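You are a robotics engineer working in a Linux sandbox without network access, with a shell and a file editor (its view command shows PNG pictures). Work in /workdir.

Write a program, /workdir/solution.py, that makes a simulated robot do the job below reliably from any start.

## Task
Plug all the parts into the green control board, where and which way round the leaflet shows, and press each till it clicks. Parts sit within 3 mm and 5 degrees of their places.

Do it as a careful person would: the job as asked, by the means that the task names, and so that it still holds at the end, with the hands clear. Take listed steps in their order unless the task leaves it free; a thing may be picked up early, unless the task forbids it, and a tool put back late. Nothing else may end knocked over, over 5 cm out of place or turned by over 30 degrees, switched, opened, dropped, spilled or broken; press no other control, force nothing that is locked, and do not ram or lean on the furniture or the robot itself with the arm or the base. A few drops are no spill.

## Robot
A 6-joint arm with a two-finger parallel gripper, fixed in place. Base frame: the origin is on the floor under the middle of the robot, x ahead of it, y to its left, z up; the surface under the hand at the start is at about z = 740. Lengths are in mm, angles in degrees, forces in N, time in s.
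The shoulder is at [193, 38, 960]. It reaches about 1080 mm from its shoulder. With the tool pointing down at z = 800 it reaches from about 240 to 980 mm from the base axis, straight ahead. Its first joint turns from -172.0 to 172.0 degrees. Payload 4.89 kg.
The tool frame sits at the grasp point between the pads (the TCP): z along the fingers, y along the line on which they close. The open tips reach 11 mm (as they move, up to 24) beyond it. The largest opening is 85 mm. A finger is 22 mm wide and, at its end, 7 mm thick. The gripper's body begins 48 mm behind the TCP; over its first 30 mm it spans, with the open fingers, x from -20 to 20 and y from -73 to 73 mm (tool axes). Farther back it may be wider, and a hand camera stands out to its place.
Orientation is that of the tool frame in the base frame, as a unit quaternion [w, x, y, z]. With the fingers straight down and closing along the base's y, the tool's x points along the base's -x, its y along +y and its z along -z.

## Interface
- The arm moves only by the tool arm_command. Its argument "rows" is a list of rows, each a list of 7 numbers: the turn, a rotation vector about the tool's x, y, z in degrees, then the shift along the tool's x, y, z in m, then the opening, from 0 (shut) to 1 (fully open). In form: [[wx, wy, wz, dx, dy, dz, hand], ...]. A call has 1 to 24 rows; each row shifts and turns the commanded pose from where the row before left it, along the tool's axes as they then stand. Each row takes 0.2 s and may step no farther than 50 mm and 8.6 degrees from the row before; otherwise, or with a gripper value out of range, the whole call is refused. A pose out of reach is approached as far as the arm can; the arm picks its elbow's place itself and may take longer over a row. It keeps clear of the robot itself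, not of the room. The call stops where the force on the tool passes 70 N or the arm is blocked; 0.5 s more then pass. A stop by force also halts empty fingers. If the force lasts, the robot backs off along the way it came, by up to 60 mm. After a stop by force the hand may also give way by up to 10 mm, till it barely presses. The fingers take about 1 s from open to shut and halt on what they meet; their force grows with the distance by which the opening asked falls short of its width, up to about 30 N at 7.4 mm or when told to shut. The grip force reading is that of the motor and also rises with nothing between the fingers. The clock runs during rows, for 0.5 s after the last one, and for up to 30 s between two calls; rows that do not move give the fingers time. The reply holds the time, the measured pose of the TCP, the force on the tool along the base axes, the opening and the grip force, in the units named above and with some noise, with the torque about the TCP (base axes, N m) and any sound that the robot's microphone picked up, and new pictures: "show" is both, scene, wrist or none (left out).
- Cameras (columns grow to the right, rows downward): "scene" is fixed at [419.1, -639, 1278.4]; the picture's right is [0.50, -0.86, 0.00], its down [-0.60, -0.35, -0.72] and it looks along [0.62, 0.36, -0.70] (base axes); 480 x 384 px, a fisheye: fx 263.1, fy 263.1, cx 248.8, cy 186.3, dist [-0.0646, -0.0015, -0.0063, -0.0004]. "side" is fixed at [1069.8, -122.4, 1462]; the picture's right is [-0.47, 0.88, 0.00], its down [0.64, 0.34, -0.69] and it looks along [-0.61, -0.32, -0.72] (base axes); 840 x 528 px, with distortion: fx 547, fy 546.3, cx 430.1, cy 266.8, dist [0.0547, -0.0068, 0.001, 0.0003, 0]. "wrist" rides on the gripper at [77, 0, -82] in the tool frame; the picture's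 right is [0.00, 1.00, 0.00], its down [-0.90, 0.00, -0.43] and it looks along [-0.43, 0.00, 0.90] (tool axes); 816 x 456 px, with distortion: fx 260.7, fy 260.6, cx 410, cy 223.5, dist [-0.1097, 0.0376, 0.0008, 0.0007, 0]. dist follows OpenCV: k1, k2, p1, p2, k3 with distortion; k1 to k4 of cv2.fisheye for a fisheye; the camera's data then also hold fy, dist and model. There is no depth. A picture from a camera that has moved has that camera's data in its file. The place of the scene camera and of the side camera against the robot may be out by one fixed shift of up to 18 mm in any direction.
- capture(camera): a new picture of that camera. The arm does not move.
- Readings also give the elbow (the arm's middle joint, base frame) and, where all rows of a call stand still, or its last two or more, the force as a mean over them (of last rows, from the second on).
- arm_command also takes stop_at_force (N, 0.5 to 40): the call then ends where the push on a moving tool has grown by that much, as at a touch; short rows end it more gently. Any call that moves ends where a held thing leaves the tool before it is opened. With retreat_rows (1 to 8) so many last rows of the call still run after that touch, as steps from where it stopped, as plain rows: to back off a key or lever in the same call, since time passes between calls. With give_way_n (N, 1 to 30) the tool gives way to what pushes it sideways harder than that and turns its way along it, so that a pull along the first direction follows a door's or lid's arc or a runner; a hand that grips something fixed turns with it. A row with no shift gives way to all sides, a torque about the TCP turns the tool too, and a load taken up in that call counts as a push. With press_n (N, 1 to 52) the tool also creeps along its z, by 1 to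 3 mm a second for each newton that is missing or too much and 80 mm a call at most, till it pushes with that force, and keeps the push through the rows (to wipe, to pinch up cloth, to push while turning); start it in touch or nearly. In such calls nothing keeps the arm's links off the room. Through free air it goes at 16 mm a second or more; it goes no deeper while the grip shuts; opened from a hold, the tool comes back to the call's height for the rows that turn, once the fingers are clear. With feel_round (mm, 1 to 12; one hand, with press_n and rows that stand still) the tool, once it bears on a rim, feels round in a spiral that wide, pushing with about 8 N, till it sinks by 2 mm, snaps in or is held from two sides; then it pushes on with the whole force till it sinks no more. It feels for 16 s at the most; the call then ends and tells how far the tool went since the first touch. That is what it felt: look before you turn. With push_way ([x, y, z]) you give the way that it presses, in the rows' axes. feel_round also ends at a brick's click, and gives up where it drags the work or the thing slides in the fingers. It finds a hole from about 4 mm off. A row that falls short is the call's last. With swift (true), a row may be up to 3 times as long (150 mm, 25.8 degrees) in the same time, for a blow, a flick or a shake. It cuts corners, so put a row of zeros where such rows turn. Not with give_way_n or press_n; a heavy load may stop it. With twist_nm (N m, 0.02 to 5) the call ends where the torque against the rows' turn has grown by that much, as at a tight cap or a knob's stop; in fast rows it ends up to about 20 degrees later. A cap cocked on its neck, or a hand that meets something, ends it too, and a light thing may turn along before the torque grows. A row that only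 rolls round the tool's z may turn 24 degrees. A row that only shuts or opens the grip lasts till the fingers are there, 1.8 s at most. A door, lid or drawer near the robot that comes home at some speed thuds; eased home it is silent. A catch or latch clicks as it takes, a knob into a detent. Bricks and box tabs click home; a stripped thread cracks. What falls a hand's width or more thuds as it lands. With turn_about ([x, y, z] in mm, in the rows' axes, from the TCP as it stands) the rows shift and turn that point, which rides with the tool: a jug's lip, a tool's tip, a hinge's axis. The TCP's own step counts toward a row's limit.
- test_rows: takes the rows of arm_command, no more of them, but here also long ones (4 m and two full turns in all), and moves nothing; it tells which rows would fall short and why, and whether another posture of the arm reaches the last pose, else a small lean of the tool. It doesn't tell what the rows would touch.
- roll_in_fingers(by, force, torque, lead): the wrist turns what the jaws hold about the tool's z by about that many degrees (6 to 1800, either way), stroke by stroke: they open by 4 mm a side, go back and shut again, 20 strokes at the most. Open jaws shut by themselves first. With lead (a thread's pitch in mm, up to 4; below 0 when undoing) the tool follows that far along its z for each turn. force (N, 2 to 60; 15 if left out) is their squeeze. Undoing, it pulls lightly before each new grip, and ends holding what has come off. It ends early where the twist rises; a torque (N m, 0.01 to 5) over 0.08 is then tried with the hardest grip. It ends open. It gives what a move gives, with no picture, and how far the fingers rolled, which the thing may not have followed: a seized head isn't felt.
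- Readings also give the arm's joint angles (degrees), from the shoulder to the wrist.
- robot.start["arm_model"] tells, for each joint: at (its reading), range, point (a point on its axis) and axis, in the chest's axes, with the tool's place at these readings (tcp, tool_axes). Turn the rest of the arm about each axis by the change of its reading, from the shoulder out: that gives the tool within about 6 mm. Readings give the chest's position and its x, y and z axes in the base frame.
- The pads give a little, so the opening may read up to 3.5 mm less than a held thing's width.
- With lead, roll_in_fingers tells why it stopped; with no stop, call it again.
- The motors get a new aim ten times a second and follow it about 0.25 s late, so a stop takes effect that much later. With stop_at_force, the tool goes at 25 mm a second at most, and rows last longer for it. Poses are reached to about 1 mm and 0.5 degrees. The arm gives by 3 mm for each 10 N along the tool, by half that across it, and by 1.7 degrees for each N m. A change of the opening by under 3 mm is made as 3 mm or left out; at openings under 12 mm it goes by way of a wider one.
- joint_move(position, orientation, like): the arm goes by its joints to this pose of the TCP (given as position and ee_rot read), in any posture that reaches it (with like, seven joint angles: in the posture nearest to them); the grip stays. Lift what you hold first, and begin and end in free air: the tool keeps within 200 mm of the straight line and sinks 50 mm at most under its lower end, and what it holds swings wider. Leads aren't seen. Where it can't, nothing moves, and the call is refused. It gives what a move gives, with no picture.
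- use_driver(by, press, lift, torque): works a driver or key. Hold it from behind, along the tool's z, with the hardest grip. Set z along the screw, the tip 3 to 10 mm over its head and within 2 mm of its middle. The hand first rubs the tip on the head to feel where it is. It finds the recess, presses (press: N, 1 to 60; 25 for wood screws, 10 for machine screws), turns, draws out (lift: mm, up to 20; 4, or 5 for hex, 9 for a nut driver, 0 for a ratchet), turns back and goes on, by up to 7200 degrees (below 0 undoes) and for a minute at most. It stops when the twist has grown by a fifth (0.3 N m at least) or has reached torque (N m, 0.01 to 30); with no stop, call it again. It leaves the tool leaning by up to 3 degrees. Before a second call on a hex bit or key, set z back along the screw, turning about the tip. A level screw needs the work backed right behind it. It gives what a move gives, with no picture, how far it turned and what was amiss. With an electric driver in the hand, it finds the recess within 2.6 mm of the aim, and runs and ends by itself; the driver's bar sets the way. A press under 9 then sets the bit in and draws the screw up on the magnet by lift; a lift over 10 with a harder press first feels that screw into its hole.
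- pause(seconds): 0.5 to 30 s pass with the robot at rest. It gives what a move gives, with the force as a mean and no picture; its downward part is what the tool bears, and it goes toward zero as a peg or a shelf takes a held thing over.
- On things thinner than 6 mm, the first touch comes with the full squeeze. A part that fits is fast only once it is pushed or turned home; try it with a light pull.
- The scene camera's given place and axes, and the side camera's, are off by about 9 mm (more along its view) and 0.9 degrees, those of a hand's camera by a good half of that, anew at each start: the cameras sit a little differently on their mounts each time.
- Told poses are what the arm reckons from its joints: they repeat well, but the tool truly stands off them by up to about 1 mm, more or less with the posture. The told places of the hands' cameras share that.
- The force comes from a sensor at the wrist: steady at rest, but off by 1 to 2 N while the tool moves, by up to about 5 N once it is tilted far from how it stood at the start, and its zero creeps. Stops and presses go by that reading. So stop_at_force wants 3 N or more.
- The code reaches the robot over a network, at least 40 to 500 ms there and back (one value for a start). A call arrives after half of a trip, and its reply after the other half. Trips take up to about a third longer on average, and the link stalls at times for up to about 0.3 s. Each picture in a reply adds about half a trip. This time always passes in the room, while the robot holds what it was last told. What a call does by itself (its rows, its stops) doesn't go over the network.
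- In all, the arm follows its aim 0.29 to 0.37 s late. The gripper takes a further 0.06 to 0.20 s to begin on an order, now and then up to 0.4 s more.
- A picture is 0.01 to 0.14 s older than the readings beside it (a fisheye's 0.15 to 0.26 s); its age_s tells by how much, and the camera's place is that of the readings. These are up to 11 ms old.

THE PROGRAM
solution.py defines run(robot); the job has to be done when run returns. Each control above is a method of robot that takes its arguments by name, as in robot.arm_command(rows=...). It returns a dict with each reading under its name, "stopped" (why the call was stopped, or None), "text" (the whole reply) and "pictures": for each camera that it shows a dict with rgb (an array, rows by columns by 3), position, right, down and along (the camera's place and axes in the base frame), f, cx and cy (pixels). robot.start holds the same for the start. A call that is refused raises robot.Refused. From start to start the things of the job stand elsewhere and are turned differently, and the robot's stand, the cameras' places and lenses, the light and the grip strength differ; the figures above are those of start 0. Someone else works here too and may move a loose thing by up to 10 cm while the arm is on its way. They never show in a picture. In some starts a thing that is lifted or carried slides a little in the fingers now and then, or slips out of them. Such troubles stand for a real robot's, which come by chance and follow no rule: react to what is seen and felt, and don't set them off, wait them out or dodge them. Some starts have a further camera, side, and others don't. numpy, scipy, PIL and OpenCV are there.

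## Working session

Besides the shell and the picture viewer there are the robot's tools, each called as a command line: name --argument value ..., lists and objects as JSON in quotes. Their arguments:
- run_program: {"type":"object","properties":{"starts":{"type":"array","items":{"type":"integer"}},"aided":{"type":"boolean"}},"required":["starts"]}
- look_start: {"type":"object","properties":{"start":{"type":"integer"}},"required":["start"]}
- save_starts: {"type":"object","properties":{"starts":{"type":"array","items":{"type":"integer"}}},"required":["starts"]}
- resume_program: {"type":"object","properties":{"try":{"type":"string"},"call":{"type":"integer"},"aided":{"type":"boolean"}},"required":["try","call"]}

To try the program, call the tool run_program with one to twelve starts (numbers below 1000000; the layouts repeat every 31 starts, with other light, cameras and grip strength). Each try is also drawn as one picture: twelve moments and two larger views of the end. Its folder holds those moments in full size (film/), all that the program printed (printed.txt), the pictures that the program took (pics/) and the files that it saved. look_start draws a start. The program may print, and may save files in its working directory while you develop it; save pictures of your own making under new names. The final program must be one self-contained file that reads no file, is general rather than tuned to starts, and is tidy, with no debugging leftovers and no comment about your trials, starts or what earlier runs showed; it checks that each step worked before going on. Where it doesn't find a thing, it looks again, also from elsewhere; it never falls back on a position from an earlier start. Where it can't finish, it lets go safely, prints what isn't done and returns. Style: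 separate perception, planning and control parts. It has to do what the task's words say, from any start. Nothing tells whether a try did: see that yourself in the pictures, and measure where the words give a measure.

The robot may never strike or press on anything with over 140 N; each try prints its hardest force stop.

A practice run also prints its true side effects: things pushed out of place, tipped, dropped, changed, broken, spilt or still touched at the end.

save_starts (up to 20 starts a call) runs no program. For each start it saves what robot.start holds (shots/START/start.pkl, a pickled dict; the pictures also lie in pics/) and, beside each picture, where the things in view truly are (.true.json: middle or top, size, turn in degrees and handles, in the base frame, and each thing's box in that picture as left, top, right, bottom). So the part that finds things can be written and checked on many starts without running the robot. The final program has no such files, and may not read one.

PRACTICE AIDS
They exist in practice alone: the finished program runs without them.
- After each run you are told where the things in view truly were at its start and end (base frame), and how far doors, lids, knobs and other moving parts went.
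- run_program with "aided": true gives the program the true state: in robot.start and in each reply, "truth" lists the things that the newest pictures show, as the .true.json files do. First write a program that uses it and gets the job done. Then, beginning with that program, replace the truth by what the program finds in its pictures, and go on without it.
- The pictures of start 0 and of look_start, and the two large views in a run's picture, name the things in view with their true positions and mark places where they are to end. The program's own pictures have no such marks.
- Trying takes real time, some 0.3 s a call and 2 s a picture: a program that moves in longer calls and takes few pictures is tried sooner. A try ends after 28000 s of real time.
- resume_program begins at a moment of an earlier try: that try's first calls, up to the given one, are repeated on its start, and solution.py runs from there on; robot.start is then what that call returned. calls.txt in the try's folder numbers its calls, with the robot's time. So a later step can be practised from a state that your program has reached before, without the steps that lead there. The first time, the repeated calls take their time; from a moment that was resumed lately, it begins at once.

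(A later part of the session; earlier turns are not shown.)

```bash
cd /workdir; sed -n 1,430p src/c_perception.py
```

```text
# ======================================================================================
# Perception: colours and outlines of the models, matched against pictures
# ======================================================================================

MISMATCH = 5.0           # the most that one pixel of the wrong colour can cost
SHADES = {"table": (0.4, 0.2), "wood": (0.4, 0.25), "black": (1.4, 0.3), "silver": (0.8, 0.35),
          "white": (0.45, 0.2)}  # spread of the log of the brightness, downward and upward
GROUND = [COLOURS.index("table"), COLOURS.index("wood")]


@cache
def colour_table():
    """How unlikely each colour of the palette is to look like this, in any shade and glare."""
    levels = ((np.arange(64, dtype=np.float32) + 0.5) / 4) ** 2
    seen = np.stack(np.meshgrid(levels, levels, levels, indexing="ij"), -1)
    level = seen.mean(-1)
    tint = seen - level[..., None]
    table = np.empty((*level.shape, len(COLOURS)), np.float32)
    for index, (name, colour) in enumerate(PALETTE.items()):
        own_level, own_tint = np.mean(colour), np.subtract(colour, np.mean(colour))
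        shade = level / own_level
        if norm(own_tint) > 12:
            shade = np.clip(tint @ own_tint / (own_tint @ own_tint), 0.02, shade)
        elif name == "black":
            shade = np.minimum(shade, 1.1)
        darker, lighter = SHADES.get(name, (0.65, 0.22))
        misfit = norm(tint - shade[..., None] * own_tint, axis=-1) / (2.0 + 0.03 * level)
        table[..., index] = (misfit ** 2 / 2 + (level - shade * own_level) / 18
                             + (np.log(shade) / np.where(shade < 1, darker, lighter)) ** 2 / 2)
    return np.minimum(table, MISMATCH)


def colour_costs(colours):
    cells = (np.sqrt(colours.clip(0, 255)) * 4).astype(int)
    return colour_table()[cells[..., 0], cells[..., 1], cells[..., 2]]


class Camera:
    """What is learnt of a camera: how it truly sits on its mount, and its colour balance."""

    def __init__(self):
        self.correction = np.eye(4)
        self.gain = np.array([0.85, 0.95, 0.88])

    def view(self, picture, opening=None, scene=None):
        view = View(self, picture, opening)
        if scene is not None and scene.board is not None:
            self._balance(view, scene)
        burnt = (view.rgb.max(-1) > 248) & (view.rgb.min(-1) > 205)
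        view.rgb *= np.float32(self.gain)
        view.rgb[burnt] = view.rgb[burnt].max(-1, keepdims=True)
        return view

    def _balance(self, view, scene):
        """Set the gains so that the bench round the board looks as in the palette."""
        points = np.array(list(product(range(-300, 301, 6), range(-300, 301, 6), [0])))
        points = apply(scene.bench, points[(np.abs(points) > (125, 95, 0)).any(1)])
        if scene.leaflet is not None:
            points = points[apply(inverse(scene.leaflet), points)[:, 1] < -10]
        colours, seen = view.sample(points[None])
        balanced = colours[seen] * self.gain
        grey = colours[seen][np.ptp(balanced, axis=1) < 0.22 * balanced.mean(1)]
        if len(grey) > 150:
            level = grey.mean(1)
            usual = np.abs(level / np.percentile(level, 62) - 1) < 0.07
            self.gain = np.divide(PALETTE["table"], np.median(grey[usual], 0))


class View:
    """One picture with its camera's pose; for the wrist camera, with the hand masked out."""

    def __init__(self, camera, picture, opening):
        self.camera, self.lens = camera, Lens(picture)
        self.rgb = picture["rgb"].astype(np.float32)
        left, _, right = np.linalg.svd(np.array([picture[k] for k in ("right", "down", "along")]).T)
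        self.told = pose(left @ right, picture["position"])
        self.free = np.zeros(self.rgb.shape[:2], np.uint8)
        self.free[2:-2, 2:-2] = 1
        if opening is not None:
            fingers = finger(opening)
            for solid in [*fingers, *[s.moved(turn("z", 180)) for s in fingers], *PALM[:1]]:
                pixels = self.pixels(apply(self.tool, Shape([solid], 4).edge_samples[0]))
                pixels = pixels[pixels[:, 0] > -1e3]
                if len(pixels):
                    cv2.fillConvexPoly(self.free, cv2.convexHull(np.int32(pixels + 0.5)), 0)
            self.free = cv2.erode(self.free, np.ones((3, 3), np.uint8))

    @property
    def pose(self):
        return self.told @ self.camera.correction

    @property
    def tool(self):
        return self.told @ inverse(CAMERA)

    @property
    def origin(self):
        return self.pose[:3, 3]

    def pixels(self, points):
        return self.lens.project(apply(inverse(self.pose), points))

    def read(self, pixels):
        """Colours at a grid of pixels, and which of them show the room and not the hand."""
        columns, rows = np.float32(pixels[..., 0]), np.float32(pixels[..., 1])
        return (cv2.remap(self.rgb, columns, rows, cv2.INTER_CUBIC).clip(0),
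                cv2.remap(self.free, columns, rows, cv2.INTER_NEAREST) > 0)

    def sample(self, points):
        return self.read(self.pixels(points))

    def flat(self, frame, half_size, cell):
        """The picture laid onto the frame's plane z = 0: rows run along its y, columns along x."""
        x, y = np.meshgrid(*[np.arange(-round(half / cell), round(half / cell) + 1) * cell
                             for half in np.broadcast_to(half_size, 2)])
        return self.sample(apply(frame, np.stack([x, y, 0 * x], -1)))

    def shows(self, point, radius):
        """The share of a level ring round the point that is in view."""
        angles = np.linspace(0, 2 * np.pi, 12, endpoint=False)
        return self.sample((point + radius * np.c_[np.cos(angles), np.sin(angles), 0 * angles])[None])[1].mean()

    def resolution(self, point):
        return self.lens.focal[0] / norm(point - self.origin)


def first_hits(things, origin, points):
    """For the rays through the points: the distance to the nearest thing, and its colour."""
    rays = unit(points - origin)
    depths, colours = np.full(len(rays), np.inf), np.full(len(rays), GROUND[0])
    for shape, at in things:
        centre = apply(at, shape.middle) - origin
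        near = np.flatnonzero(norm(np.cross(rays, centre), axis=1) < shape.radius)
        if len(near):
            depth, solid = shape.cast(apply(inverse(at), origin), rays[near] @ at[:3, :3])
            closer = depth < depths[near]
            depths[near[closer]], colours[near[closer]] = depth[closer], shape.colours[solid[closer]]
    return depths, colours


def hidden(points, view, things, depth):
    """Which points lie more than depth behind one of the things."""
    return first_hits(things, view.origin, points)[0] < norm(points - view.origin, axis=1) - depth


# ---- flat things: the board, the leaflet and the holder ----

def mosaic(views, frame, half_size, cell, feature):
    """The mean over the views of a feature of the colours on a plane; 0 where none shows it."""
    total, count = 0.0, 1e-6
    for view in views:
        colours, seen = view.flat(frame, half_size, cell)
        total, count = total + feature(colours) * seen[..., None], count + seen[..., None]
    return np.float32(total / count)


def match_flat(image, template, cell, yaws, x_range, y_range):
    """The best score of a template on a mosaic, and its pose there, turned about the middle."""
    middle = (np.array(image.shape[1::-1]) - 1) / 2
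    half = (np.array(template.shape[1::-1]) - 1) / 2
    low = np.array([x_range[0], y_range[0]]) / cell - half
    size = np.int32(np.array([x_range[1], y_range[1]]) / cell + half - low + 1)
    best = (-np.inf, None)
    for yaw in yaws:
        rotation = turn("z", yaw)[:2, :2]
        turned = cv2.warpAffine(image, np.c_[rotation, middle + rotation @ low], size,
                                flags=cv2.INTER_LINEAR | cv2.WARP_INVERSE_MAP)
        _, score, _, where = cv2.minMaxLoc(cv2.matchTemplate(turned, template, cv2.TM_CCORR))
        if score > best[0]:
            best = (score, turn("z", yaw) @ shift(*(low + half + where) * cell))
    return best


def top_view(shape, half_size, cell):
    """The colour of the shape at each cell, seen from above; the bench's where it isn't."""
    x, y = np.meshgrid(*[np.arange(-round(h / cell), round(h / cell) + 1) * cell for h in half_size])
    _, colours = first_hits([(shape, np.eye(4))], np.array([0, 0, 5e3]), np.c_[x.flat, y.flat, 0 * x.ravel()])
    return colours.reshape(x.shape)


def share(mask):
    return np.float32(mask / mask.sum())


def brightness(colours):
    """Log of the brightness of grey things, as against the bench; 0 for coloured ones."""
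    level = colours.mean(-1, keepdims=True) + 1
    grey = np.ptp(colours, axis=-1, keepdims=True) < 0.22 * level
    return np.log(level / PALETTE["table"][0]).clip(-0.5, 0.45) * grey


def find_boards(views, centre, reach):
    """(score, pose) of what looks like the board within reach of a point, best first."""
    def green_and_dark(colours):
        red, green, blue = np.moveaxis(colours + 8, -1, 0)
        greenness = np.clip((green / np.maximum(red, 0.9 * blue) - 1.12) / 0.25, 0, 1)
        return np.stack([greenness, -np.log(green / 70).clip(-0.9, 0.2)], -1)

    cell = 3.0
    frame = shift(*centre[:2], BENCH_HEIGHT + BOARD_HEIGHT)
    image = mosaic(views, frame, reach + 200, cell, green_and_dark)
    colours = top_view(BOARD, (135, 105), cell)
    print_, sockets = (colours == COLOURS.index(name) for name in ("pcb", "black"))
    round_it = np.isin(colours, [GROUND[0], COLOURS.index("silver")])
    template = np.dstack([share(print_) - share(round_it), share(sockets) - share(print_)])
    density = cv2.blur(image[..., 0], (45, 45)) - cv2.blur(image[..., 0], (101, 101))
    found = []
    for _ in range(4):
        _, _, _, where = cv2.minMaxLoc(density)
        cv2.circle(density, where, 45, -1.0, -1)
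        window = np.dstack([cv2.getRectSubPix(np.ascontiguousarray(layer), (141, 141), where)
                            for layer in np.moveaxis(image, -1, 0)])
        score, at = match_flat(window, template, cell, range(0, 360, 3), (-45, 45), (-45, 45))
        found.append((score, frame @ shift(*(np.array(where) - (len(image) - 1) / 2) * cell) @ at))
    return sorted(found, key=lambda item: -item[0])


def find_leaflet(views, scene):
    """Score and pose of the leaflet, by its long white lower edge that faces the board."""
    cell = 3.0
    x, y = np.meshgrid(np.arange(-80, 81) * cell, np.arange(-24, 25) * cell)
    across = np.abs(x) < LEAFLET_WIDTH / 2
    template = (share(across & (y > 0) & (y < 14)) - share(across & (y < 0) & (y > -14))
                + 0.5 * share(across & (y > 45)) - 0.5 * share(across & (y < -14) & (y > -40))
                + 0.15 * share(across & (y > 0) & (y < 25)) - 0.15 * share(~across & (y > 0) & (y < 25)))
    image = mosaic(views, scene.bench, 540, cell, brightness)
    score, at = match_flat(image, template, cell, np.arange(0, 360, 1.5), (-150, 150), (90, 300))
    return score, scene.bench @ at


def find_holder(views, scene):
    """Score and pose of the white holder strip, with its x along the leaflet's."""
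    cell = 2.0
    frame = scene.leaflet.copy()
    frame[:3, 3] = scene.bench[:3, 3] + (0, 0, 5)
    x, y = np.meshgrid(np.arange(-62, 63) * cell, np.arange(-17, 18) * cell)
    inside = (np.abs(x) < HOLDER.high[0]) & (np.abs(y) < HOLDER.high[1])
    ends = np.abs(x) > HOLDER.high[0] - 14
    template = (share(inside) - share(~inside)
                + 0.3 * share(inside & ends) - 0.3 * share(~inside & ends & (np.abs(y) < 20)))
    image = mosaic(views, frame, 440, cell, brightness)
    rows, columns = np.mgrid[:len(image), :len(image)] * cell - 440
    points = apply(frame, np.stack([columns, rows, 0 * rows], -1))
    image[apply(inverse(scene.leaflet), points)[..., 1] > -10] = 0
    image[(np.abs(apply(inverse(scene.board), points)[..., :2]) < (112, 82)).all(-1)] = 0
    score, at = match_flat(image, template, cell, np.arange(-90, 90, 1.5), (-240, 240), (-300, 300))
    return score, frame @ at @ shift(z=-5)


def find_bench_edges(views, scene):
    """(normal, offset, overhang) of the lines at which the bench ends.

    Parts may lie up to the overhang beyond one: farther where a wooden table adjoins the bench.
    """
    def surfaces(colours):
        bench, wood = np.moveaxis(colour_costs(colours)[..., GROUND] < 2, -1, 0)
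        return np.stack([0.5 - bench, wood], -1)

    cell, reach, band = 5.0, 560, 6
    votes = mosaic(views, scene.bench, reach, cell, surfaces).reshape(-1, 2)
    steps = np.arange(-reach, reach + 1, cell)
    points = apply(scene.bench, [(x, y, 0) for y, x in product(steps, steps)])
    counted = scene.is_open(points)
    points, votes = points[counted], votes[counted]
    normals = turn("z", np.arange(0, 360, 1.0))[:, :3, 0]
    edges = []
    for _ in range(3):
        rings = np.int32((normals @ (points - scene.bench[:3, 3]).T).clip(0, reach) / cell)
        beyond, area = (np.array([np.bincount(row, weights, len(steps))[::-1].cumsum()[::-1] for row in rings])
                        for weights in (votes[:, 0], np.abs(votes[:, 0])))
        lengths = 2 * cell / band * (beyond - np.maximum(np.roll(beyond, band, 1), np.roll(beyond, -band, 1)))
        lengths[(beyond < 0.3 * area) | (np.abs(np.arange(len(steps)) * cell - 300) > 190)] = 0
        best, ring = np.unravel_index(lengths.argmax(), lengths.shape)
        if lengths.max() < 150:
            break
        outside = rings[best] >= ring
        edges.append((normals[best], normals[best] @ scene.bench[:3, 3] + ring * cell,
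                      110.0 if votes[outside, 1].mean() > 0.5 else 15.0))
        points, votes = points[~outside], votes[~outside]
    return edges


# ---- the board's print, which fixes its pose and the camera's mount ----

LETTER_WIDTHS = {"I": 0.278, "M": 0.833, **dict.fromkeys("FLTZ", 0.611),
                 **dict.fromkeys("EPSVY", 0.667), **dict.fromkeys("ABCDNRU", 0.722),
                 **dict.fromkeys("GO", 0.778)}
PRINT_CELL = 0.25


@cache
def print_template(text):
    """The text in bold capitals, in the cells and the row order of View.flat."""
    em, fine = 7.55, 16
    width, height, stroke = sum(LETTER_WIDTHS[c] for c in text) * em, 0.688 * em, 0.135 * em
    size = np.round((np.array([width, height]) / 2 + 1.5) / PRINT_CELL).astype(int) * 2 + 1
    canvas = np.zeros(size[::-1] * int(fine * PRINT_CELL), np.uint8)
    left = -width / 2
    for letter in text:
        glyph = cv2.putText(np.zeros((400, 400), np.uint8), letter, (50, 300),
                            cv2.FONT_HERSHEY_SIMPLEX, 10, 255)
        dots = np.argwhere(glyph)[:, ::-1]
        dots = (dots - dots.min(0) + 0.5) / (np.ptp(dots, axis=0) + 1)
        advance = LETTER_WIDTHS[letter] * em
        inset = (0.015 if letter in "AVYT" else 0.055) * em + stroke / 2
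        dots = dots * (advance - 2 * inset, stroke - height) + (left + inset, (height - stroke) / 2)
        for dot in dots * fine + np.array(canvas.shape[::-1]) / 2 - 0.5:
            cv2.circle(canvas, np.int32(dot * 16), int(stroke * fine * 8), 255, -1, shift=4)
        left += advance
    return cv2.GaussianBlur(np.float32(cv2.resize(canvas, size, interpolation=cv2.INTER_AREA)), (0, 0), 1)


def read_labels(view, board, reach, things=()):
    """Points of the board's print, in its frame, and the pixels at which the view shows them."""
    points, pixels = [], []
    for text, x, y in LABELS:
        template = print_template(text)
        half = (np.array(template.shape[::-1]) - 1) / 2 * PRINT_CELL
        frame = board @ shift(x, y)
        outline = apply(frame, list(product(np.linspace(1.5 - half[0], half[0] - 1.5, 7), (-2, 2), [0])))
        clear = (view.sample(outline[None])[1] & ~hidden(outline, view, things, 2)).mean()
        if view.resolution(frame[:3, 3]) < 0.9 or clear < 0.3:
            continue
        patch = view.flat(frame, half + reach, PRINT_CELL)[0][..., 0].copy()
        scores = cv2.matchTemplate(patch, template, cv2.TM_CCOEFF_NORMED)
        _, score, _, (column, row) = cv2.minMaxLoc(scores)
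        inside = 0 < column < scores.shape[1] - 1 and 0 < row < len(scores) - 1
        if inside and score > (0.68 if clear == 1 else 0.8):
            peak = np.add((column, row), (vertex(*scores[row, column - 1:column + 2]),
                                          vertex(*scores[row - 1:row + 2, column])))
            points.append((x, y, 0))
            pixels.append(view.pixels(apply(frame, [*(peak * PRINT_CELL - reach), 0])))
    return np.reshape(points, (-1, 3)), np.reshape(pixels, (-1, 2))


def vertex(before, peak, after):
    """Where a parabola through three values, one step apart, has its top."""
    return 0.5 * (before - after) / np.minimum(before + after - 2 * peak, -1e-9)


def register_board(views, board, reach, things, calibrate=False):
    """The board's pose from its print, and how many labels agree.

    To calibrate is to find the board's height and the camera's mount as well.
    """
    camera, height = views[0].camera, board[2, 3]
    for radius in (reach, 2.0):
        sightings = [(view, *read_labels(view, board, radius, things)) for view in views]
        agreeing = sum(len(points) for _, points, _ in sightings)
        if not agreeing:
            break

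        def misses(values):
            at, mount = board @ twist([0, 0, *values[:4]]), camera.correction
            if calibrate:
                mount = twist(values[4:])
            return np.vstack([view.lens.project(apply(inverse(view.told @ mount) @ at, points)) - pixels
                              for view, points, pixels in sightings])

        doubts = [reach / 5, reach, reach] + ([10, 0.7, 0.7, 0.7, 6, 6, 8] if calibrate else [0.7])
        start = np.r_[np.zeros(4), untwist(camera.correction)][:len(doubts)]
        values = solve_robustly(lambda v: np.r_[misses(v).ravel() / 0.3, v / doubts], start, 20,
                                exact=len(doubts))
        agreeing = int((norm(misses(values), axis=1) < 1.5).sum())
        board = board @ twist([0, 0, *values[:4]])
        if calibrate:
            camera.correction, height = twist(values[4:]), board[2, 3]
    return shift(z=height - board[2, 3]) @ board, agreeing


# ---- solid things: poses from colours, then from outlines ----

@dataclass
class Trace:
    """Points on a shape's edges, and what a view shows of those edges."""

    points: np.ndarray       # in the shape's frame
    pixels: np.ndarray       # where the edge was found
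    normals: np.ndarray      # of the edge in the picture
    weights: np.ndarray      # how clearly it was found
    contrasts: np.ndarray    # how clearly it should show

    def misses(self, lens, shape_in_camera):
        return ((lens.project(apply(shape_in_camera, self.points)) - self.pixels) * self.normals).sum(1)


def trace_outline(shape, at, view, reach, things):
    """Look for the shape's visible colour edges up to reach pixels aside of where they should be."""
    origin = apply(inverse(at), view.origin)
    points, tangents = shape.edge_samples
    sights = points - origin
    sides = np.cross(tangents, unit(sights))
    keep = (norm(sides, axis=1) > 0.3) & (shape.cast(origin, unit(sights))[0] > norm(sights, axis=1) - 0.15)
    points, tangents, sides = points[keep], tangents[keep], unit(sides[keep])
    colours = []
    for side in (-0.25, 0.25):
        depth, solid = shape.cast(origin, unit(points + side * sides - origin))
        colours.append(np.where(np.isfinite(depth), shape.colours[solid], -1))
    world = apply(at, points)
    keep = (colours[0] != colours[1]) & ~hidden(world, view, things, 4)
    keep &= view.sample(world[None])[1][0] if len(world) else False
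    if not keep.any():
        return Trace(*[np.zeros((0, *size)) for size in ([3], [2], [2], [], [])])
    points, colours = points[keep], np.array(colours)[:, keep]
    pixels = view.pixels(world[keep])
    along = unit(view.pixels(apply(at, points + 0.1 * tangents[keep])) - pixels)
    normals = along[:, ::-1] * (-1, 1)
    aside = view.pixels(apply(at, points + 0.1 * sides[keep])) - pixels
    normals *= np.sign((aside * normals).sum(1))[:, None]

    steps = np.arange(-reach - 2, reach + 2.1, 0.5)
    lines = pixels[:, None] + steps[:, None] * normals[:, None]
    profile = np.mean([view.read(lines + step * along[:, None])[0] for step in (-0.8, 0, 0.8)], 0)
    slope = norm(profile[:, 2:] - profile[:, :-2], axis=-1)
    slope = (slope[:, 1:-3] + 2 * slope[:, 2:-2] + slope[:, 3:-1]) / 4
    likeness = np.exp(-0.5 * colour_costs(profile))
    rows = np.arange(len(points))
    inner = likeness[rows, :, colours.max(0)]
    before, after = (np.where(colour[:, None] < 0, 1.15 - inner, likeness[rows, :, colour])
                     for colour in colours)
    strength = slope[:, 1:-1] / (slope[:, 1:-1] + 30) * np.sqrt(before[:, 1:-7] * after[:, 7:-1])
    strength *= (slope[:, 1:-1] >= slope[:, 2:]) & (slope[:, 1:-1] > slope[:, :-2])
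    strength *= view.read(lines)[1][:, 4:-4]
    best = (strength * np.exp(-(steps[4:-4] / (1.3 * reach)) ** 2)).argmax(1)
    weights = np.clip((strength[rows, best] - 0.05) / 0.22, 0, 1)
    offsets = steps[4 + best] + 0.5 * vertex(*(slope[rows, best + k] for k in range(3))).clip(-1, 1)
    shades = np.array(list(PALETTE.values()))[np.maximum(colours, GROUND[0])]
    contrasts = np.clip(norm(shades[0] - shades[1], axis=1) / 110, 0.25, 1) ** 2
```

```bash
cd /workdir; sed -n 430,830p src/c_perception.py; cat dev/t34.py
```

```text
    contrasts = np.clip(norm(shades[0] - shades[1], axis=1) / 110, 0.25, 1) ** 2
    return Trace(points, pixels + offsets[:, None] * normals, normals, weights, contrasts)


def refine(shape, at, views, doubts, things=(), axes=np.eye(3), reaches=(5, 3, 2, 1.5)):
    """Fit a pose to the outlines in the views.

    The doubts tell how far it may turn about and move along the given axes.
    """
    pivot = pose(axes, apply(at, shape.middle))
    local = inverse(pivot) @ at
    values = np.zeros(6)
    for reach in reaches:
        traces = [(view.lens, inverse(view.pose) @ pivot,
                   trace_outline(shape, pivot @ twist(values) @ local, view, reach, things))
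                  for view in views]

        def residuals(candidate):
            moved = twist(candidate) @ local
            misses = [trace.misses(lens, to_camera @ moved) * trace.weights for lens, to_camera, trace in traces]
            return np.concatenate([np.concatenate(misses) / (0.3 * reach), 3 * candidate / doubts])

        values = solve_robustly(residuals, values, 4, 1.0, exact=6)
    return pivot @ twist(values) @ local


def outline_support(shape, at, view, things):
    """The shares of the outline and of its faint edges that the view confirms, and their points.

    The outline may be shifted a little as a whole, as the arm knows its own place only so well.
    """
    trace = trace_outline(shape, at, view, 2.5, things)
    misses = trace.misses(view.lens, inverse(view.pose) @ at)
    shifts = np.array(list(product(np.arange(-1.2, 1.3, 0.4), repeat=2)))
    hits = np.exp(-((misses + shifts @ trace.normals.T) / 1.1) ** 2) * np.minimum(2 * trace.weights, 1)
    hits = hits[(hits @ trace.contrasts).argmax()]
    faint = hits[trace.contrasts < 0.4]
    return (hits @ trace.contrasts / (trace.contrasts.sum() + 1e-6),
            (faint.sum() + 4) / (len(faint) + 10), len(misses))


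class Patch:
    """The colours that a view shows round a point, as evidence for something new there."""

    def __init__(self, view, centre, half_size, cell, things):
        self.origin, self.centre, self.cell = view.origin, centre, cell
        sight = unit(centre - view.origin)
        right = unit(np.cross(view.pose[:3, 1], sight))
        self.axes = np.array([right, np.cross(sight, right)])
        self.half = int(np.ceil(half_size / cell))
        steps = np.arange(-self.half, self.half + 1) * cell
        self.points = centre + np.stack(np.meshgrid(steps, steps), -1) @ self.axes
        colours, self.seen = view.sample(self.points)
        self.costs = colour_costs(colours)
        self.depths, known = (values.reshape(self.seen.shape) for values in
                              first_hits(things, self.origin, self.points.reshape(-1, 3)))
        self.gains = (ground_costs(self.costs, known, 2.5 / cell)[..., None] - self.costs) * self.seen[..., None]

    def draw(self, shape, at, points):
        """Depth and colour (-1 where it misses) of the shape along the rays through the points."""
        rays = unit(points.reshape(-1, 3) - self.origin) @ at[:3, :3]
        depth, solid = shape.cast(apply(inverse(at), self.origin), rays)
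        return depth, np.where(np.isfinite(depth), shape.colours[solid], -1)

    def search(self, shape, poses):
        """For poses centred on the patch: the evidence at the best shift, and that shift."""
        size = int(np.ceil(shape.radius / self.cell))
        inner = slice(self.half - size, self.half + size + 1)
        drawn = np.array([self.draw(shape, at, self.points[inner, inner])[1] for at in poses])
        scores = 0
        for colour in np.unique(shape.colours):
            windows = np.lib.stride_tricks.sliding_window_view(self.gains[..., colour], (2 * size + 1,) * 2)
            scores = scores + np.float32(drawn == colour) @ windows.reshape(len(windows) ** 2, -1).T
        rows, columns = np.divmod(scores.argmax(1), len(windows))
        return scores.max(1) * self.cell ** 2, (np.c_[columns, rows] - inner.start) * self.cell @ self.axes

    def weigh(self, shape, at):
        """The evidence for the shape at this pose, and the share of its colours that match."""
        depth, colours = self.draw(shape, at, self.points)
        shown = np.flatnonzero((colours >= 0) & self.seen.ravel() & (depth < self.depths.ravel() + 4))
        gains, costs = (values.reshape(-1, len(COLOURS))[shown, colours[shown]]
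                        for values in (self.gains, self.costs))
        return gains.sum() * self.cell ** 2, (1 - costs / MISMATCH).sum() / max(len(shown), 1)


def ground_costs(costs, known, slack):
    """How unlike the bench, or the known things within slack cells, each pixel is."""
    ground = np.minimum(costs[..., GROUND[0]], costs[..., GROUND[1]] + 0.7)
    kernel = np.ones((2 * int(slack) + 1,) * 2, np.uint8)
    for colour in np.unique(known):
        near = cv2.dilate(np.uint8(known == colour), kernel) > 0
        ground = np.where(near, np.minimum(ground, costs[..., colour]), ground)
    return ground


@dataclass
class Verdict:
    evidence: float          # for the part as against the background, in mm squared
    colour: float            # share of its area that has the right colour
    outline: float           # share of its outline that is found, by contrast
    score: float             # by which rival poses and kinds are ranked
    witnesses: int           # so many views bear it out
    convincing: bool

    @property
    def quality(self):
        return self.colour * self.outline


def judge(kind, at, views, scene, things):
    """How well the views bear out a part at a pose; those spoilt by glare or shade count less.

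    In its pocket or socket a part has the colours of what is round it: there its outline counts.
    """
    shape, middle = kind.shape, apply(at, kind.shape.middle)
    evidence, colour, outline, faint, count, resolution = np.transpose([
        (*Patch(view, middle, shape.radius, 0.8, things).weigh(shape, at),
         *outline_support(shape, at, view, things), view.resolution(middle)) for view in views])
    in_place = scene.pocket_under(kind, at) is not None or scene.seat_under(kind, at) is not None
    evidence += in_place * 500 * np.clip((outline - 0.3) / 0.2, 0, 1)
    quality = colour * outline
    score = np.average(np.maximum(evidence, 1) * (0.15 + quality) * (1 + faint), 0, resolution)
    witnesses = int(((evidence > 100) & (quality > 0.15)).sum())
    weights = count * resolution * (0.1 + quality) ** 1.5 + 1e-6
    evidence, colour, outline = np.average([evidence, colour, outline], 1, weights)
    return Verdict(evidence, colour, outline, score * (1 + 0.4 * dot_agreement(kind, at, views)), witnesses,
                   evidence > 180 and colour * outline > (0.3 if scene.is_over_board(middle) else 0.22))


def dot_agreement(kind, at, views):
    """From -1 to 1: whether the views show a round part's dot or hole on the right end alone."""
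    radii = np.hypot(*np.mgrid[-6:6.1:0.5, -6:6.1:0.5])
    votes = []
    for view, side in product(views if kind.dotted_end else (), (1, -1)):
        end = at @ shift(z=kind.shape.high[2] * (side > 0))
        squareness = side * unit(view.origin - end[:3, 3]) @ end[:3, 2]
        colours, seen = view.flat(end, 6, 0.5)
        if squareness > 0.3 and seen.all():
            yellowness = colours[..., 0] - colours[..., 2]
            centre, ring = yellowness[radii < 2.2], np.median(yellowness[np.abs(radii - 5.5) < 0.6])
            dotted = np.abs(centre - ring).max() > 0.45 * max(ring, centre.max(), 45)
            votes.append(squareness if dotted == (side == kind.dotted_end) else -squareness)
    return sum(votes) / (np.abs(votes).sum() + 0.2)


# ---- loose parts ----

MAP_CELL = 1.5


def compare_with_scene(view, scene, height, half_size=WORK_RADIUS):
    """For a map at this height over the bench: its points, and what the view shows at them.

    The masks tell where it shows the bare bench, something known, and something unknown.
    """
    frame = scene.bench @ shift(z=height)
    colours, seen = view.flat(frame, half_size, MAP_CELL)
    steps = (np.arange(len(seen)) - len(seen) // 2) * MAP_CELL
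    points = apply(frame, np.stack([*np.meshgrid(steps, steps), np.zeros(seen.shape)], -1))
    seen &= scene.is_open(points) & (norm(points - view.origin, axis=-1) < view.lens.focal[0] / 0.5)
    known = np.full(seen.shape, GROUND[0])
    known[seen] = first_hits(scene.things(), view.origin, points[seen])[1]
    costs = colour_costs(colours)
    telling = [i for i, name in enumerate(COLOURS) if name not in ("silver", "white", "pcb")]
    unknown = seen & (ground_costs(costs, known, 2) - costs[..., telling].min(-1) > 1.2)
    bare = seen & (known == GROUND[0]) & (costs[..., GROUND[0]] < 2)
    return points, bare, seen & (known != GROUND[0]), unknown


def find_spots(view, scene):
    """(strength, point) of the places where something lies that isn't yet accounted for."""
    def blurred(mask, sigma):
        return cv2.GaussianBlur(np.float32(mask), (0, 0), sigma / MAP_CELL)

    spots = []
    for on_board, height, half_size in ((False, 8, WORK_RADIUS), (True, BOARD_HEIGHT + 13, 140)):
        points, bare, known, unknown = compare_with_scene(view, scene, height, half_size)
        response = (blurred(unknown, 5) - 0.6 * blurred(unknown, 15)) * (blurred(bare | known, 20) > 0.22)
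        peaks = (response == cv2.dilate(response, np.ones((13, 13)))) & (response > 0.25)
        spots += [spot for spot in zip(response[peaks], points[peaks]) if scene.is_over_board(spot[1]) == on_board]
    return sorted(spots, key=lambda spot: -spot[0])


def find_clutter(views, scene):
    """Points over the leads and whatever else lies on the bench, besides the known things."""
    votes = 0.0
    for view in views:
        points, bare, known, unknown = compare_with_scene(view, scene, 2)
        unknown &= cv2.dilate(np.uint8(known), np.ones((7, 7), np.uint8)) == 0
        votes = votes + (1.0 * unknown - (bare & ~unknown)) / norm(points - view.origin, axis=-1) ** 3
    return points[votes > 0] + 3 * UP


def find_bench_points(scene):
    """A grid over the span of the board and the parts, well away from the bench's edges."""
    span = np.vstack([apply(scene.board, BOARD.corners), *[part.middle for part in scene.loose]])
    sides = ConvexHull(span[:, :2]).equations
    points = apply(scene.bench, list(product(range(-400, 401, 15), range(-400, 401, 15), [0])))
    points = points[(points[:, :2] @ sides[:, :2].T + sides[:, 2] < 10).all(1)]
    for normal, offset, overhang in scene.edges:
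        points = points[points @ normal < offset - (30 if overhang > 50 else 55)]
    return points


def best_views(views, point, count):
    """The views that show the point best."""
    def worth(view):
        return view.shows(point, 22) ** 2 * view.resolution(point) * unit(view.origin - point)[2]
    return sorted((view for view in views if view.shows(point, 10) > 0.6), key=worth, reverse=True)[:count]


def levels_under(point, scene):
    """The heights over the bench on which a part at this point may lie."""
    x, y, _ = np.abs(apply(inverse(scene.board), point))
    if x < 125 and y < 95:
        return [BOARD_HEIGHT + 3] * bool(x < 105 and y < 75) + [5.0] * bool(x > 95 or y > 65)
    if scene.holder is not None and (np.abs(apply(inverse(scene.holder), point)[:2]) < (128, 38)).all():
        return [3.0]
    return [0.0]


def guess_poses(kind, patch, floor, any_tilt):
    """(evidence, pose) for the ways in which the kind could lie on the floor in the patch."""
    shape = kind.shape
    attitudes = kind.rests
    if any_tilt:
        attitudes = [turn("x", tilt) @ turn("z", roll) for tilt in np.arange(0, 181, 22.5)
                     for roll in np.arange(0, 360 / kind.symmetry, 22.5 / max(np.sin(np.radians(tilt)), 0.01))]
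    turns = np.array([turn("z", yaw) @ attitude for attitude in attitudes for yaw in range(0, 360, 15)])
    turns[:, :3, 3] = 0
    middles = spread(turns, shape.middle[None])[:, 0]
    heights = floor + middles[:, 2] - spread(turns, shape.corners)[..., 2].min(1)

    def placed(targets):
        sights = targets - patch.origin
        poses = turns.copy()
        poses[:, :3, 3] = patch.origin + sights * ((heights - patch.origin[2]) / sights[..., 2])[:, None] - middles
        return poses

    evidence, shifts = patch.search(shape, placed(patch.centre))
    poses, guesses = placed(patch.centre + shifts), []
    for index in np.argsort(-evidence)[:150]:
        if len(guesses) < 8 and all(turn_between(kind, poses[index], other) > 35 for _, other in guesses):
            guesses.append((evidence[index], poses[index]))
    return guesses


def turn_between(kind, first, second):
    """The angle between two poses of a part, but for turns that make no difference to it."""
    traces = [np.trace(first[:3, :3].T @ (second @ twin)[:3, :3]) for twin in kind.twins]
    return np.degrees(np.arccos(np.clip((max(traces) - 1) / 2, -1, 1)))


def overlap(first, second):
    """The share of one part's edges that lie well inside the other part, whichever is more."""
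    return max((b.kind.shape.distance(apply(inverse(b.pose) @ a.pose, a.kind.shape.edge_samples[0])) < -0.5).mean()
               for a, b in ((first, second), (second, first)))


def lies_flat(kind, at, scene):
    """Whether a part at this pose is on the bare bench, in one of its ways to rest."""
    lowest = apply(at, kind.shape.corners)[:, 2].min() - scene.bench[2, 3]
    return (levels_under(apply(at, kind.shape.middle), scene) == [0.0] and abs(lowest) < 1.5
            and level_out(kind, at, 0, 4) is not at)


def settle(kind, at, views, scene, things, reaches=(5, 3, 2, 1.5)):
    """Refine the pose of a part: in the holder, flat on the bench, or anyhow on something else."""
    pocket = scene.pocket_under(kind, at)
    if pocket is not None:
        return refine(kind.shape, pocket, views, (5, 2, 3, 1, 1, 0.5), things, pocket[:3, :3], reaches)
    doubts = (20, 20, 30, 15, 15, 10)
    flat = lies_flat(kind, at, scene)
    if flat:
        at, doubts = level_out(kind, at, scene.bench[2, 3], 4), (0.4, 0.4, 30, 15, 15, 0.4)
    fitted = refine(kind.shape, at, views, doubts, things, reaches=reaches)
    if kind.symmetry > 2:
        fitted = fitted @ turn("z", -untwist(inverse(at) @ fitted)[2])
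    return level_out(kind, fitted, scene.bench[2, 3], 4) if flat else fitted


def level_out(kind, at, floor, limit):
    """The nearest pose in which the part rests on the floor, if it is within limit degrees."""
    ups = np.array([(rest @ twin)[2, :3] for rest in kind.rests for twin in kind.twins])
    up = ups[(ups @ at[2, :3]).argmax()]
    if up @ at[2, :3] < np.cos(np.radians(limit)):
        return at
    righting = pose(Rotation.align_vectors([UP], [at[:3, :3] @ up])[0].as_matrix())
    at = turned_about(apply(at, kind.shape.middle), righting) @ at
    return shift(z=floor - apply(at, kind.shape.corners)[:, 2].min()) @ at


def identify(point, views, kinds, scene, without=None, any_tilt=False):
    """The part of one of these kinds that best explains the views at a point, or None."""
    views = best_views(views, point, 3)
    if not views:
        return None
    things = scene.things(without)
    guesses = []
    for kind in kinds:
        patch = Patch(views[0], point, kind.shape.radius + 16, kind.shape.radius / 15, things)
        marked = patch.gains[..., [COLOURS.index(name) for name in kind.mark]].max(-1) > 1.2
        if marked.sum() * patch.cell ** 2 > 10:
            for level in levels_under(point, scene):
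                found = guess_poses(kind, patch, scene.bench[2, 3] + level, any_tilt)
                guesses += [(evidence, kind, at) for evidence, at in found[:8 if len(kinds) == 1 else 3]]
    guesses.sort(key=lambda guess: -guess[0])
    guesses = [(kind, at) for evidence, kind, at in guesses[:8] if evidence > max(100.0, 0.6 * guesses[0][0])]
    guesses += [(kind, at) for kind in kinds for at in scene.sockets(kind) + scene.pockets(kind)
                if norm(apply(at, kind.shape.middle) - point) < kind.shape.radius + 8]
    return likeliest(fit_part(kind, at, views, scene, things) for kind, at in guesses)


def likeliest(parts):
    return max(filter(None, parts), key=lambda part: part.verdict.score, default=None)


def fit_part(kind, at, views, scene, things):
    at = settle(kind, at, views, scene, things)
    return Part(kind, at, views, judge(kind, at, views, scene, things))


def polish(part, scene, things):
    """Fit again from poses turned a little, or end for end, as long as that gives a better fit."""
    for _ in range(4):
        axes = "z" if lies_flat(part.kind, part.pose, scene) else "xyz"
        poses = [turned_about(part.middle, turn(axis, angle)) @ part.pose
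                 for axis in axes for angle in (-12, -6, 6, 12)]
        if part.kind.dotted_end:
            poses.append(part.pose @ turned_about(part.kind.shape.middle, turn("y", 180)))
        best = likeliest(fit_part(part.kind, at, part.views, scene, things) for at in poses)
        if best.verdict.score < 1.03 * part.verdict.score:
            break
        part = best
    return part


# ---- a part in the hand ----

def edge_field(view):
    """The edges in a view, as complex numbers: doubled direction, and clearness up to 1."""
    image = cv2.GaussianBlur(np.sqrt(view.rgb), (0, 0), 0.6)
    slopes = cv2.Sobel(image, cv2.CV_32F, 1, 0) + 1j * cv2.Sobel(image, cv2.CV_32F, 0, 1)
    return (slopes ** 2).sum(-1) / ((np.abs(slopes) ** 2).sum(-1) + 16) * view.free


class Imprint:
    """The edges that a part showed when it had just been grasped, to tell later how it has slid."""

    def __init__(self, shape, in_tool, view):
        at = view.tool @ in_tool
        corners = view.pixels(apply(at, shape.corners))
        low = np.maximum(np.int32(corners.min(0)) - 3, 0)
        high = np.minimum(np.int32(corners.max(0)) + 4, view.lens.size)
        pixels = np.stack(np.meshgrid(*map(np.arange, low, high)), -1)
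        rays = view.lens.rays(pixels) @ view.pose[:3, :3].T
        depths = first_hits([(shape, at)], view.origin, view.origin + rays.reshape(-1, 3))[0]
        depths = cv2.erode(depths.reshape(rays.shape[:2]).clip(0, 1e3), np.ones((4, 4)))
        edges = edge_field(view)[pixels[..., 1], pixels[..., 0]]
        chosen = (depths < 999) & (np.abs(edges) > 0.25) & (pixels[..., 0] % 2 == 0)
        self.points = apply(inverse(view.tool), view.origin + rays[chosen] * depths[chosen, None])
        self.edges, self.in_tool = edges[chosen], in_tool
        self.middle, self.up = apply(in_tool, shape.middle), view.tool[2, :3]

    def locate(self, view):
        """The part's pose in the tool's frame now, and how well the view agrees with that.

        Between the pads it can turn about the tool's y, and slide across or along the line of
        sight. Where the view leaves a doubt, the slide is taken to be downward.
        """
        along = unit((self.middle - CAMERA[:3, 3]) * (1, 0, 1))
        across = np.cross((0, 1, 0), along)
        up = unit((self.up + view.tool[2, :3]) * (1, 0, 1))
        best = np.zeros(3)
        for steps, counts in (((10, 0.5, 3), (3, 30, 4)), ((2, 0.15, 0.7), (4, 8, 4))):
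            ranges = [np.arange(-count, count + 1) * step for step, count in zip(steps, counts)]
            trials = best + np.array(list(product(*ranges)))
            slides = shift(*self.middle) @ turn("y", trials[:, 0]) @ shift(*-self.middle)
            moves = trials[:, 1:] @ [across, along]
            slides[:, :3, 3] += moves
            scores = self.agreement(view, slides)
            oddness = 0.012 * np.hypot(0.4 * moves @ up, norm(np.cross(moves, up), axis=1))
            chosen = (scores - oddness - 0.012 * np.abs(trials[:, 0])).argmax()
            best = trials[chosen]
        return slides[chosen] @ self.in_tool, scores[chosen]

    def agreement(self, view, slides):
        """For each slide, how well the view shows the edges again; 1 if just as they were."""
        field = edge_field(view)
        field = np.float32(np.dstack([field.real, field.imag]))
        scores = []
        for first in range(0, len(slides), 500):
            to_camera = inverse(view.pose) @ view.tool @ slides[first:first + 500]
            pixels = np.float32(view.lens.project(spread(to_camera, self.points)))
            found = cv2.remap(field, pixels[..., 0], pixels[..., 1], cv2.INTER_LINEAR)
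            scores.append(found[..., 0] @ self.edges.real + found[..., 1] @ self.edges.imag)
        return np.concatenate(scores) / (np.abs(self.edges) ** 2).sum()
from dbg import *
LS={}
def get(run):
    if run not in LS: LS.clear();LS[run]=load(run)
    return LS[run]
def study(run,idx,kind,P=None):
    L=get(run);k=KN[kind];e=L[idx[0]];sc=scene_of(e);views=[L[i]['view'] for i in idx]
    v=views[0];cands=[p for p in sc.loose if p.kind is k]
    if P is None:
        aim=v.origin+v.pose[:3,2]*145;part=min(cands,key=lambda p:norm(p.middle-aim))
    else: part=Part(k,P(sc));sc.loose=[p for p in sc.loose if norm(p.middle-part.middle)>30]+[part]
    things=sc.things(part)
    riv=[fit_part(k,part.pose,views,sc,things),identify(part.middle,views,[k],sc,part,not lies_flat(k,part.pose,sc))]
    best=polish(likeliest(riv),sc,things);V=best.verdict
    print(run,idx,kind,'up',best.pose[2,:3],best.middle,'ev %.0f c %.2f o %.2f s %.0f'%(V.evidence,V.colour,V.outline,V.score),V.convincing,'pocketed',sc.pocket_under(k,best.pose) is not None,'seat',sc.seat_under(k,best.pose),flush=True)
    return [overlay(v,k.shape,best.pose,things=things,n=200,text=f'{run[-6:]} {idx[0]}') for v in views[:2]]
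if __name__=='__main__':
  ims=[]
  for a in [('017_start40',(64,65),'buzzer'),('021_start54',(130,131),'distance sensor'),('021_start54',(133,134),'distance sensor'),('021_start54',(136,137),'distance sensor'),
          ('022_start3',(235,236),'buzzer',lambda sc:sc.sockets(KN['buzzer'])[0])]:
    ims+=study(*a)
  L=get('022_start2');k=KN['display module'];P=np.array([594,353,777.])
  sc=scene_of(L[108]);sc.loose=[p for p in sc.loose if p.kind is not k];views=[L[i]['view'] for i in (108,109,110)]
  for v in views: print([(round(float(s),2),(p-P).round()) for s,p in find_spots(v,sc) if norm(p-P)<60])
  for tilt in (False,True):
    p=identify(P,views,[k],sc,any_tilt=tilt);print(tilt,p and (p.middle,p.pose[2,:3],p.verdict))
  ims+=[overlay(v,k.shape,p.pose,things=sc.things(),n=200) for v in p.views[:2]]
  sheet(ims,6)
```

```bash
cd /workdir; for f in runs/02[45]*/printed.txt; do grep -A8 " drag \[" $f | grep " drag\|study" | cut -c1-150 | sed "s|^|$(echo $f | cut -c6-16) |"; done | head -90; cat dev/m_drag.py
```

```text
024_start1/   v14 drag [ 768.2  -604.84  748.96] [14.   24.25  0.  ] 760.07 lean 10.00
024_start1/   v18 study processor module [ev 1729 c 0.47 o 0.65 q 0.31 s 1109] up [-0.  0.  1.] moved 0.15 0.00
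024_start1/   v20 study motor driver [ev 754 c 0.67 o 0.74 q 0.50 s 750] up [-0. -0.  1.] moved 0.50 0.00
024_start1/   v20 drag [ 417.89 -615.19  750.31] [27.05 -7.25  0.  ] 762.76 lean 0.00
024_start1/   v21 dragged [26.7 -6.7 -0.2] [-2.9, -1.2, 4.3]
024_start1/   v24 study motor driver [ev 842 c 0.68 o 0.82 q 0.56 s 965] up [ 0. -0.  1.] moved 0.82 0.00
024_start1/   v26 study radio module [ev 1990 c 0.85 o 0.76 q 0.65 s 2235] up [0. 1. 0.] moved 0.24 0.00
024_start1/   v26 drag [ 747.65 -304.4   748.71] [ 19.8 -19.8   0. ] 759.33 lean 0.00
024_start1/   v27 dragged [ 20.5 -19.8  -0.1] [-0.8, -0.1, 2.2]
024_start1/   v30 study radio module [ev 2206 c 0.85 o 0.81 q 0.70 s 2470] up [-0.  1.  0.] moved 2.92 0.00
024_start1/   v43 drag [ 649.05 -625.65  747.41] [28.  0.  0.] 756.55 lean 10.00
024_start1/   v47 study relay [ev 1969 c 0.79 o 0.84 q 0.66 s 2231] up [0. 1. 0.] moved 0.26 0.00
024_start1/   v49 study terminal block [ev 1534 c 0.69 o 0.82 q 0.57 s 1892] up [-0.    1.   -0.01] moved 0.05 0.00
024_start1/   v49 drag [ 372.79 -365.74  746.25] [19.8 19.8  0. ] 754.46 lean 0.00
024_start1/   v50 dragged [20.2 18.3 -0.1] [-2.8, -1.5, 4.8]
024_start1/   v53 study terminal block [ev 1551 c 0.68 o 0.73 q 0.49 s 1665] up [ 0.    1.   -0.01] moved 0.74 0.00
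024_start1/   v55 study blade fuse [ev 1054 c 0.75 o 0.89 q 0.66 s 1472] up [0. 1. 0.] moved 0.42 0.00
024_start1/   v55 drag [ 561.67 -306.63  742.16] [24.25 14.    0.  ] 746.46 lean 0.00
024_start1/   v56 dragged [23.6 13.5 -0.4] [-2.0, -1.2, 3.0]
024_start1/   v59 study blade fuse [ev 1034 c 0.78 o 0.87 q 0.68 s 1499] up [0. 1. 0.] moved 0.58 0.00
024_start1/   v61 study display module [ev 2138 c 0.63 o 0.84 q 0.53 s 1982] up [0. 0. 1.] moved 0.25 0.00
024_start1/   v61 drag [ 778.17 -394.29  749.11] [-28.   0.   0.] 760.27 lean 0.00
024_start1/   v62 dragged [-27.2  -0.4  -0.1] [0.2, -0.1, 1.7]
024_start1/   v65 study display module [ev 3006 c 0.72 o 0.87 q 0.63 s 3467] up [0. 0. 1.] moved 0.23 0.00
024_start1/   v67 study buzzer [ev 1210 c 0.87 o 0.85 q 0.74 s 2003] up [ 0. -0.  1.] moved 12.45 0.89
024_start1/   v67 drag [ 515.18 -287.79  748.26] [-27.05  -7.25   0.  ] 758.45 lean 0.00
024_start1/   v68 dragged [-26.5  -7.4  -0.3] [0.0, 0.6, 2.9]
024_start1/   v71 study buzzer [ev 893 c 0.83 o 0.87 q 0.72 s 1439] up [ 0. -0.  1.] moved 0.37 0.90
024_start1/   v73 study distance sensor [ev 3709 c 0.76 o 0.88 q 0.67 s 2766] up [-0.15  0.98  0.13] moved 0.27 0.00
024_start1/   v73 drag [ 628.31 -335.63  749.62] [ 7.25 27.05  0.  ] 762.70 lean 0.00
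024_start1/   v77 study distance sensor [ev 3555 c 0.72 o 0.83 q 0.60 s 3863] up [-0.12  0.99  0.1 ] moved 2.14 0.00
024_start1/   v79 study speed knob [ev 1446 c 0.80 o 0.84 q 0.67 s 2251] up [ 0. -0.  1.] moved 0.43 0.90
024_start1/   v79 drag [ 426.25 -565.13  748.28] [14.   24.25  0.  ] 757.99 lean 0.00
024_start1/   v80 dragged [14.3 24.1 -0.1] [-1.3, -2.2, 2.4]
024_start1/   v83 study speed knob [ev 1467 c 0.82 o 0.81 q 0.67 s 2273] up [-0.  0.  1.] moved 0.24 0.90
024_start3/   v11 drag [444.43 842.2  749.13] [-24.25  14.     0.  ] 760.24 lean 10.00
024_start3/   v15 study processor module [ev 2237 c 0.53 o 0.57 q 0.30 s 1264] up [0. 0. 1.] moved 0.27 0.00
024_start3/   v17 study motor driver [ev 653 c 0.71 o 0.66 q 0.47 s 651] up [0. 0. 1.] moved 0.30 0.00
024_start3/   v17 drag [396.86 786.47 750.48] [-19.8  19.8   0. ] 762.93 lean 10.00
024_start3/   v21 study motor driver [ev 692 c 0.74 o 0.74 q 0.54 s 750] up [0. 0. 1.] moved 0.45 0.00
024_start3/   v23 study radio module [ev 2242 c 0.83 o 0.79 q 0.65 s 2583] up [-0.  1.  0.] moved 0.33 0.00
024_start3/   v23 drag [294.24 785.41 748.88] [24.25 14.    0.  ] 759.50 lean 0.00
024_start3/   v24 dragged [24.4 13.5 -0.3] [-1.7, -0.8, 2.7]
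024_start3/   v27 study radio module [ev 1921 c 0.81 o 0.83 q 0.67 s 2228] up [-0.  1.  0.] moved 0.24 0.00
024_start3/   v29 study relay [ev 2063 c 0.82 o 0.79 q 0.64 s 2248] up [-0.  1.  0.] moved 0.07 0.00
024_start3/   v29 drag [220.91 654.25 747.58] [19.8 19.8  0. ] 756.72 lean 0.00
024_start3/   v30 dragged [19.8 19.3  0. ] [-0.1, -0.1, 2.2]
024_start3/   v33 study relay [ev 1863 c 0.78 o 0.80 q 0.62 s 1990] up [-0.  1.  0.] moved 0.39 0.00
024_start3/   v35 study terminal block [ev 1528 c 0.68 o 0.85 q 0.58 s 1797] up [-0.    1.   -0.01] moved 0.07 0.00
024_start3/   v35 drag [244.41 725.16 746.43] [ 0. 28.  0.] 754.64 lean 0.00
024_start3/   v36 dragged [-0.1 28.1 -0.1] [0.7, -0.9, 2.5]
024_start3/   v39 study terminal block [ev 1655 c 0.71 o 0.81 q 0.58 s 2090] up [ 0.    1.   -0.01] moved 0.91 0.00
024_start3/   v41 study blade fuse [ev 1043 c 0.75 o 0.85 q 0.64 s 1407] up [-0.  1.  0.] moved 0.42 0.00
024_start3/   v41 drag [285.76 849.82 742.33] [27.05  7.25  0.  ] 746.64 lean 10.00
024_start3/   v45 study blade fuse [ev 1062 c 0.77 o 0.81 q 0.62 s 1432] up [-0.  1.  0.] moved 0.46 0.00
024_start3/   v47 study display module [ev 3315 c 0.75 o 0.86 q 0.64 s 3617] up [0. 0. 1.] moved 0.89 0.00
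024_start3/   v47 drag [224.34 814.51 749.28] [ 0. 28.  0.] 760.45 lean 0.00
024_start3/   v48 dragged [-0.6 27.8  0. ] [1.0, -1.2, 3.4]
024_start3/   v51 study display module [ev 3516 c 0.74 o 0.86 q 0.64 s 3352] up [0. 0. 1.] moved 0.62 0.00
024_start3/   v53 study buzzer [ev 1111 c 0.82 o 0.80 q 0.66 s 1726] up [ 0. -0.  1.] moved 2.91 0.90
024_start3/   v53 drag [491.66 788.72 748.43] [ 0. 28.  0.] 758.63 lean 10.00
024_start3/   v57 study buzzer [ev 958 c 0.82 o 0.78 q 0.63 s 1407] up [0. 0. 1.] moved 0.28 0.91
024_start3/   v59 study distance sensor [ev 3764 c 0.80 o 0.85 q 0.68 s 4573] up [ 0.  1. -0.] moved 0.44 0.00
024_start3/   v59 drag [422.06 475.98 746.91] [-24.25 -14.     0.  ] 755.19 lean 0.00
024_start3/   v60 dragged [-24.1 -13.8  -0.1] [0.9, 1.3, 2.5]
024_start3/   v63 study distance sensor [ev 4080 c 0.85 o 0.80 q 0.68 s 5026] up [ 0.  1. -0.] moved 3.77 0.00
024_start3/   v65 study speed knob [ev 1484 c 0.83 o 0.85 q 0.70 s 2383] up [ 0. -0.  1.] moved 0.15 0.90
024_start3/   v65 drag [505.75 466.06 748.46] [-27.05   7.25   0.  ] 758.16 lean 0.00
024_start3/   v66 dragged [-26.1   7.1  -0.1] [1.5, -1.0, 3.2]
024_start3/   v69 study speed knob [ev 1409 c 0.78 o 0.79 q 0.62 s 2053] up [0. 0. 1.] moved 0.76 0.90
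025_start37   v329 drag [ 458.13 -541.49  763.01] [-30.   0.   0.] 769.13 lean 0.00
025_start37   v330 dragged [-30.6   0.7 -10.4] [-0.3, 0.4, 0.4]
025_start37   v333 study blade fuse [ev 743 c 0.60 o 0.81 q 0.48 s 523] up [0.23 0.97 0.08] moved 7.25 0.00
025_start37   v333 drag [ 451.28 -539.89  762.67] [-30.   0.   0.] 769.27 lean 10.00
025_start37   v334 dragged [-30.   -0.5  -4.9] [0.2, 0.2, 2.7]
025_start37   v337 study blade fuse [ev 792 c 0.60 o 0.71 q 0.43 s 451] up [0.02 0.69 0.72] moved 20.63 0.00
025_start38   v55 drag [ 536.14 -625.26  755.14] [-21.21  21.21   0.  ] 771.51 lean 0.00
025_start38   v56 dragged [-21.8  20.2  -2.3] [0.2, 0.0, -0.2]
025_start38   v59 study motor driver [ev 441 c 0.67 o 0.41 q 0.28 s 222] up [ 0.07 -0.89  0.45] moved 24.14 0.00
025_start38   v60 study motor driver [ev 479 c 0.73 o 0.44 q 0.32 s 292] up [ 0.04 -0.28  0.96] moved 25.17 0.00
025_start42   v55 drag [ 962.21 -437.09  748.25] [ -7.76 -28.98   0.  ] 758.84 lean 30.00
025_start42   v56 dragged [ -7.2 -29.2  -2. ] [-0.4, 0.6, 1.4]
025_start42   v59 study radio module [ev 1300 c 0.75 o 0.32 q 0.24 s 657] up [-0.39  0.   -0.92] moved 31.95 0.00
025_start42   v60 study radio module [ev 1441 c 0.75 o 0.30 q 0.23 s 701] up [ 0.36 -0.18 -0.91] moved 31.12 0.00
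025_start42   v61 study radio module [ev 1132 c 0.69 o 0.36 q 0.25 s 664] up [-0.39  0.   -0.92] moved 35.63 0.00
025_start42   v64 drag [ 964.89 -440.17  748.25] [-15.   -25.98   0.  ] 758.84 lean 30.00
025_start42   v65 dragged [-15.1 -26.1   0.8] [0.0, 1.1, 1.1]
025_start42   v68 study radio module [ev 1450 c 0.74 o 0.81 q 0.60 s 1603] up [-0. -1.  0.] moved 18.63 0.00
025_start42   v68 drag [ 959.31 -450.09  748.25] [-21.21 -21.21   0.  ] 758.84 lean 30.00
025_start42   v69 dragged [-21.  -21.3  -0.2] [0.0, 0.6, 2.0]
def run(robot):
    robot=Spy(robot);f=Fitter(robot)
    try:
        f.scout.survey()
        for k in KINDS:
            for part in f.scout.find(k):
                a=part.pose.copy();m=part.middle
                try: f.drag(part)
                except Trouble as t: print('T',t);f.free_hand();break
                exp=part.middle;p=f.scout.study(part,[])
                print('RESULT',k.name,'expected',exp-m,'got',None if p is None else (p.middle-m,round(float(turn_between(k,a,p.pose)))))
                break
    finally: dump()
```

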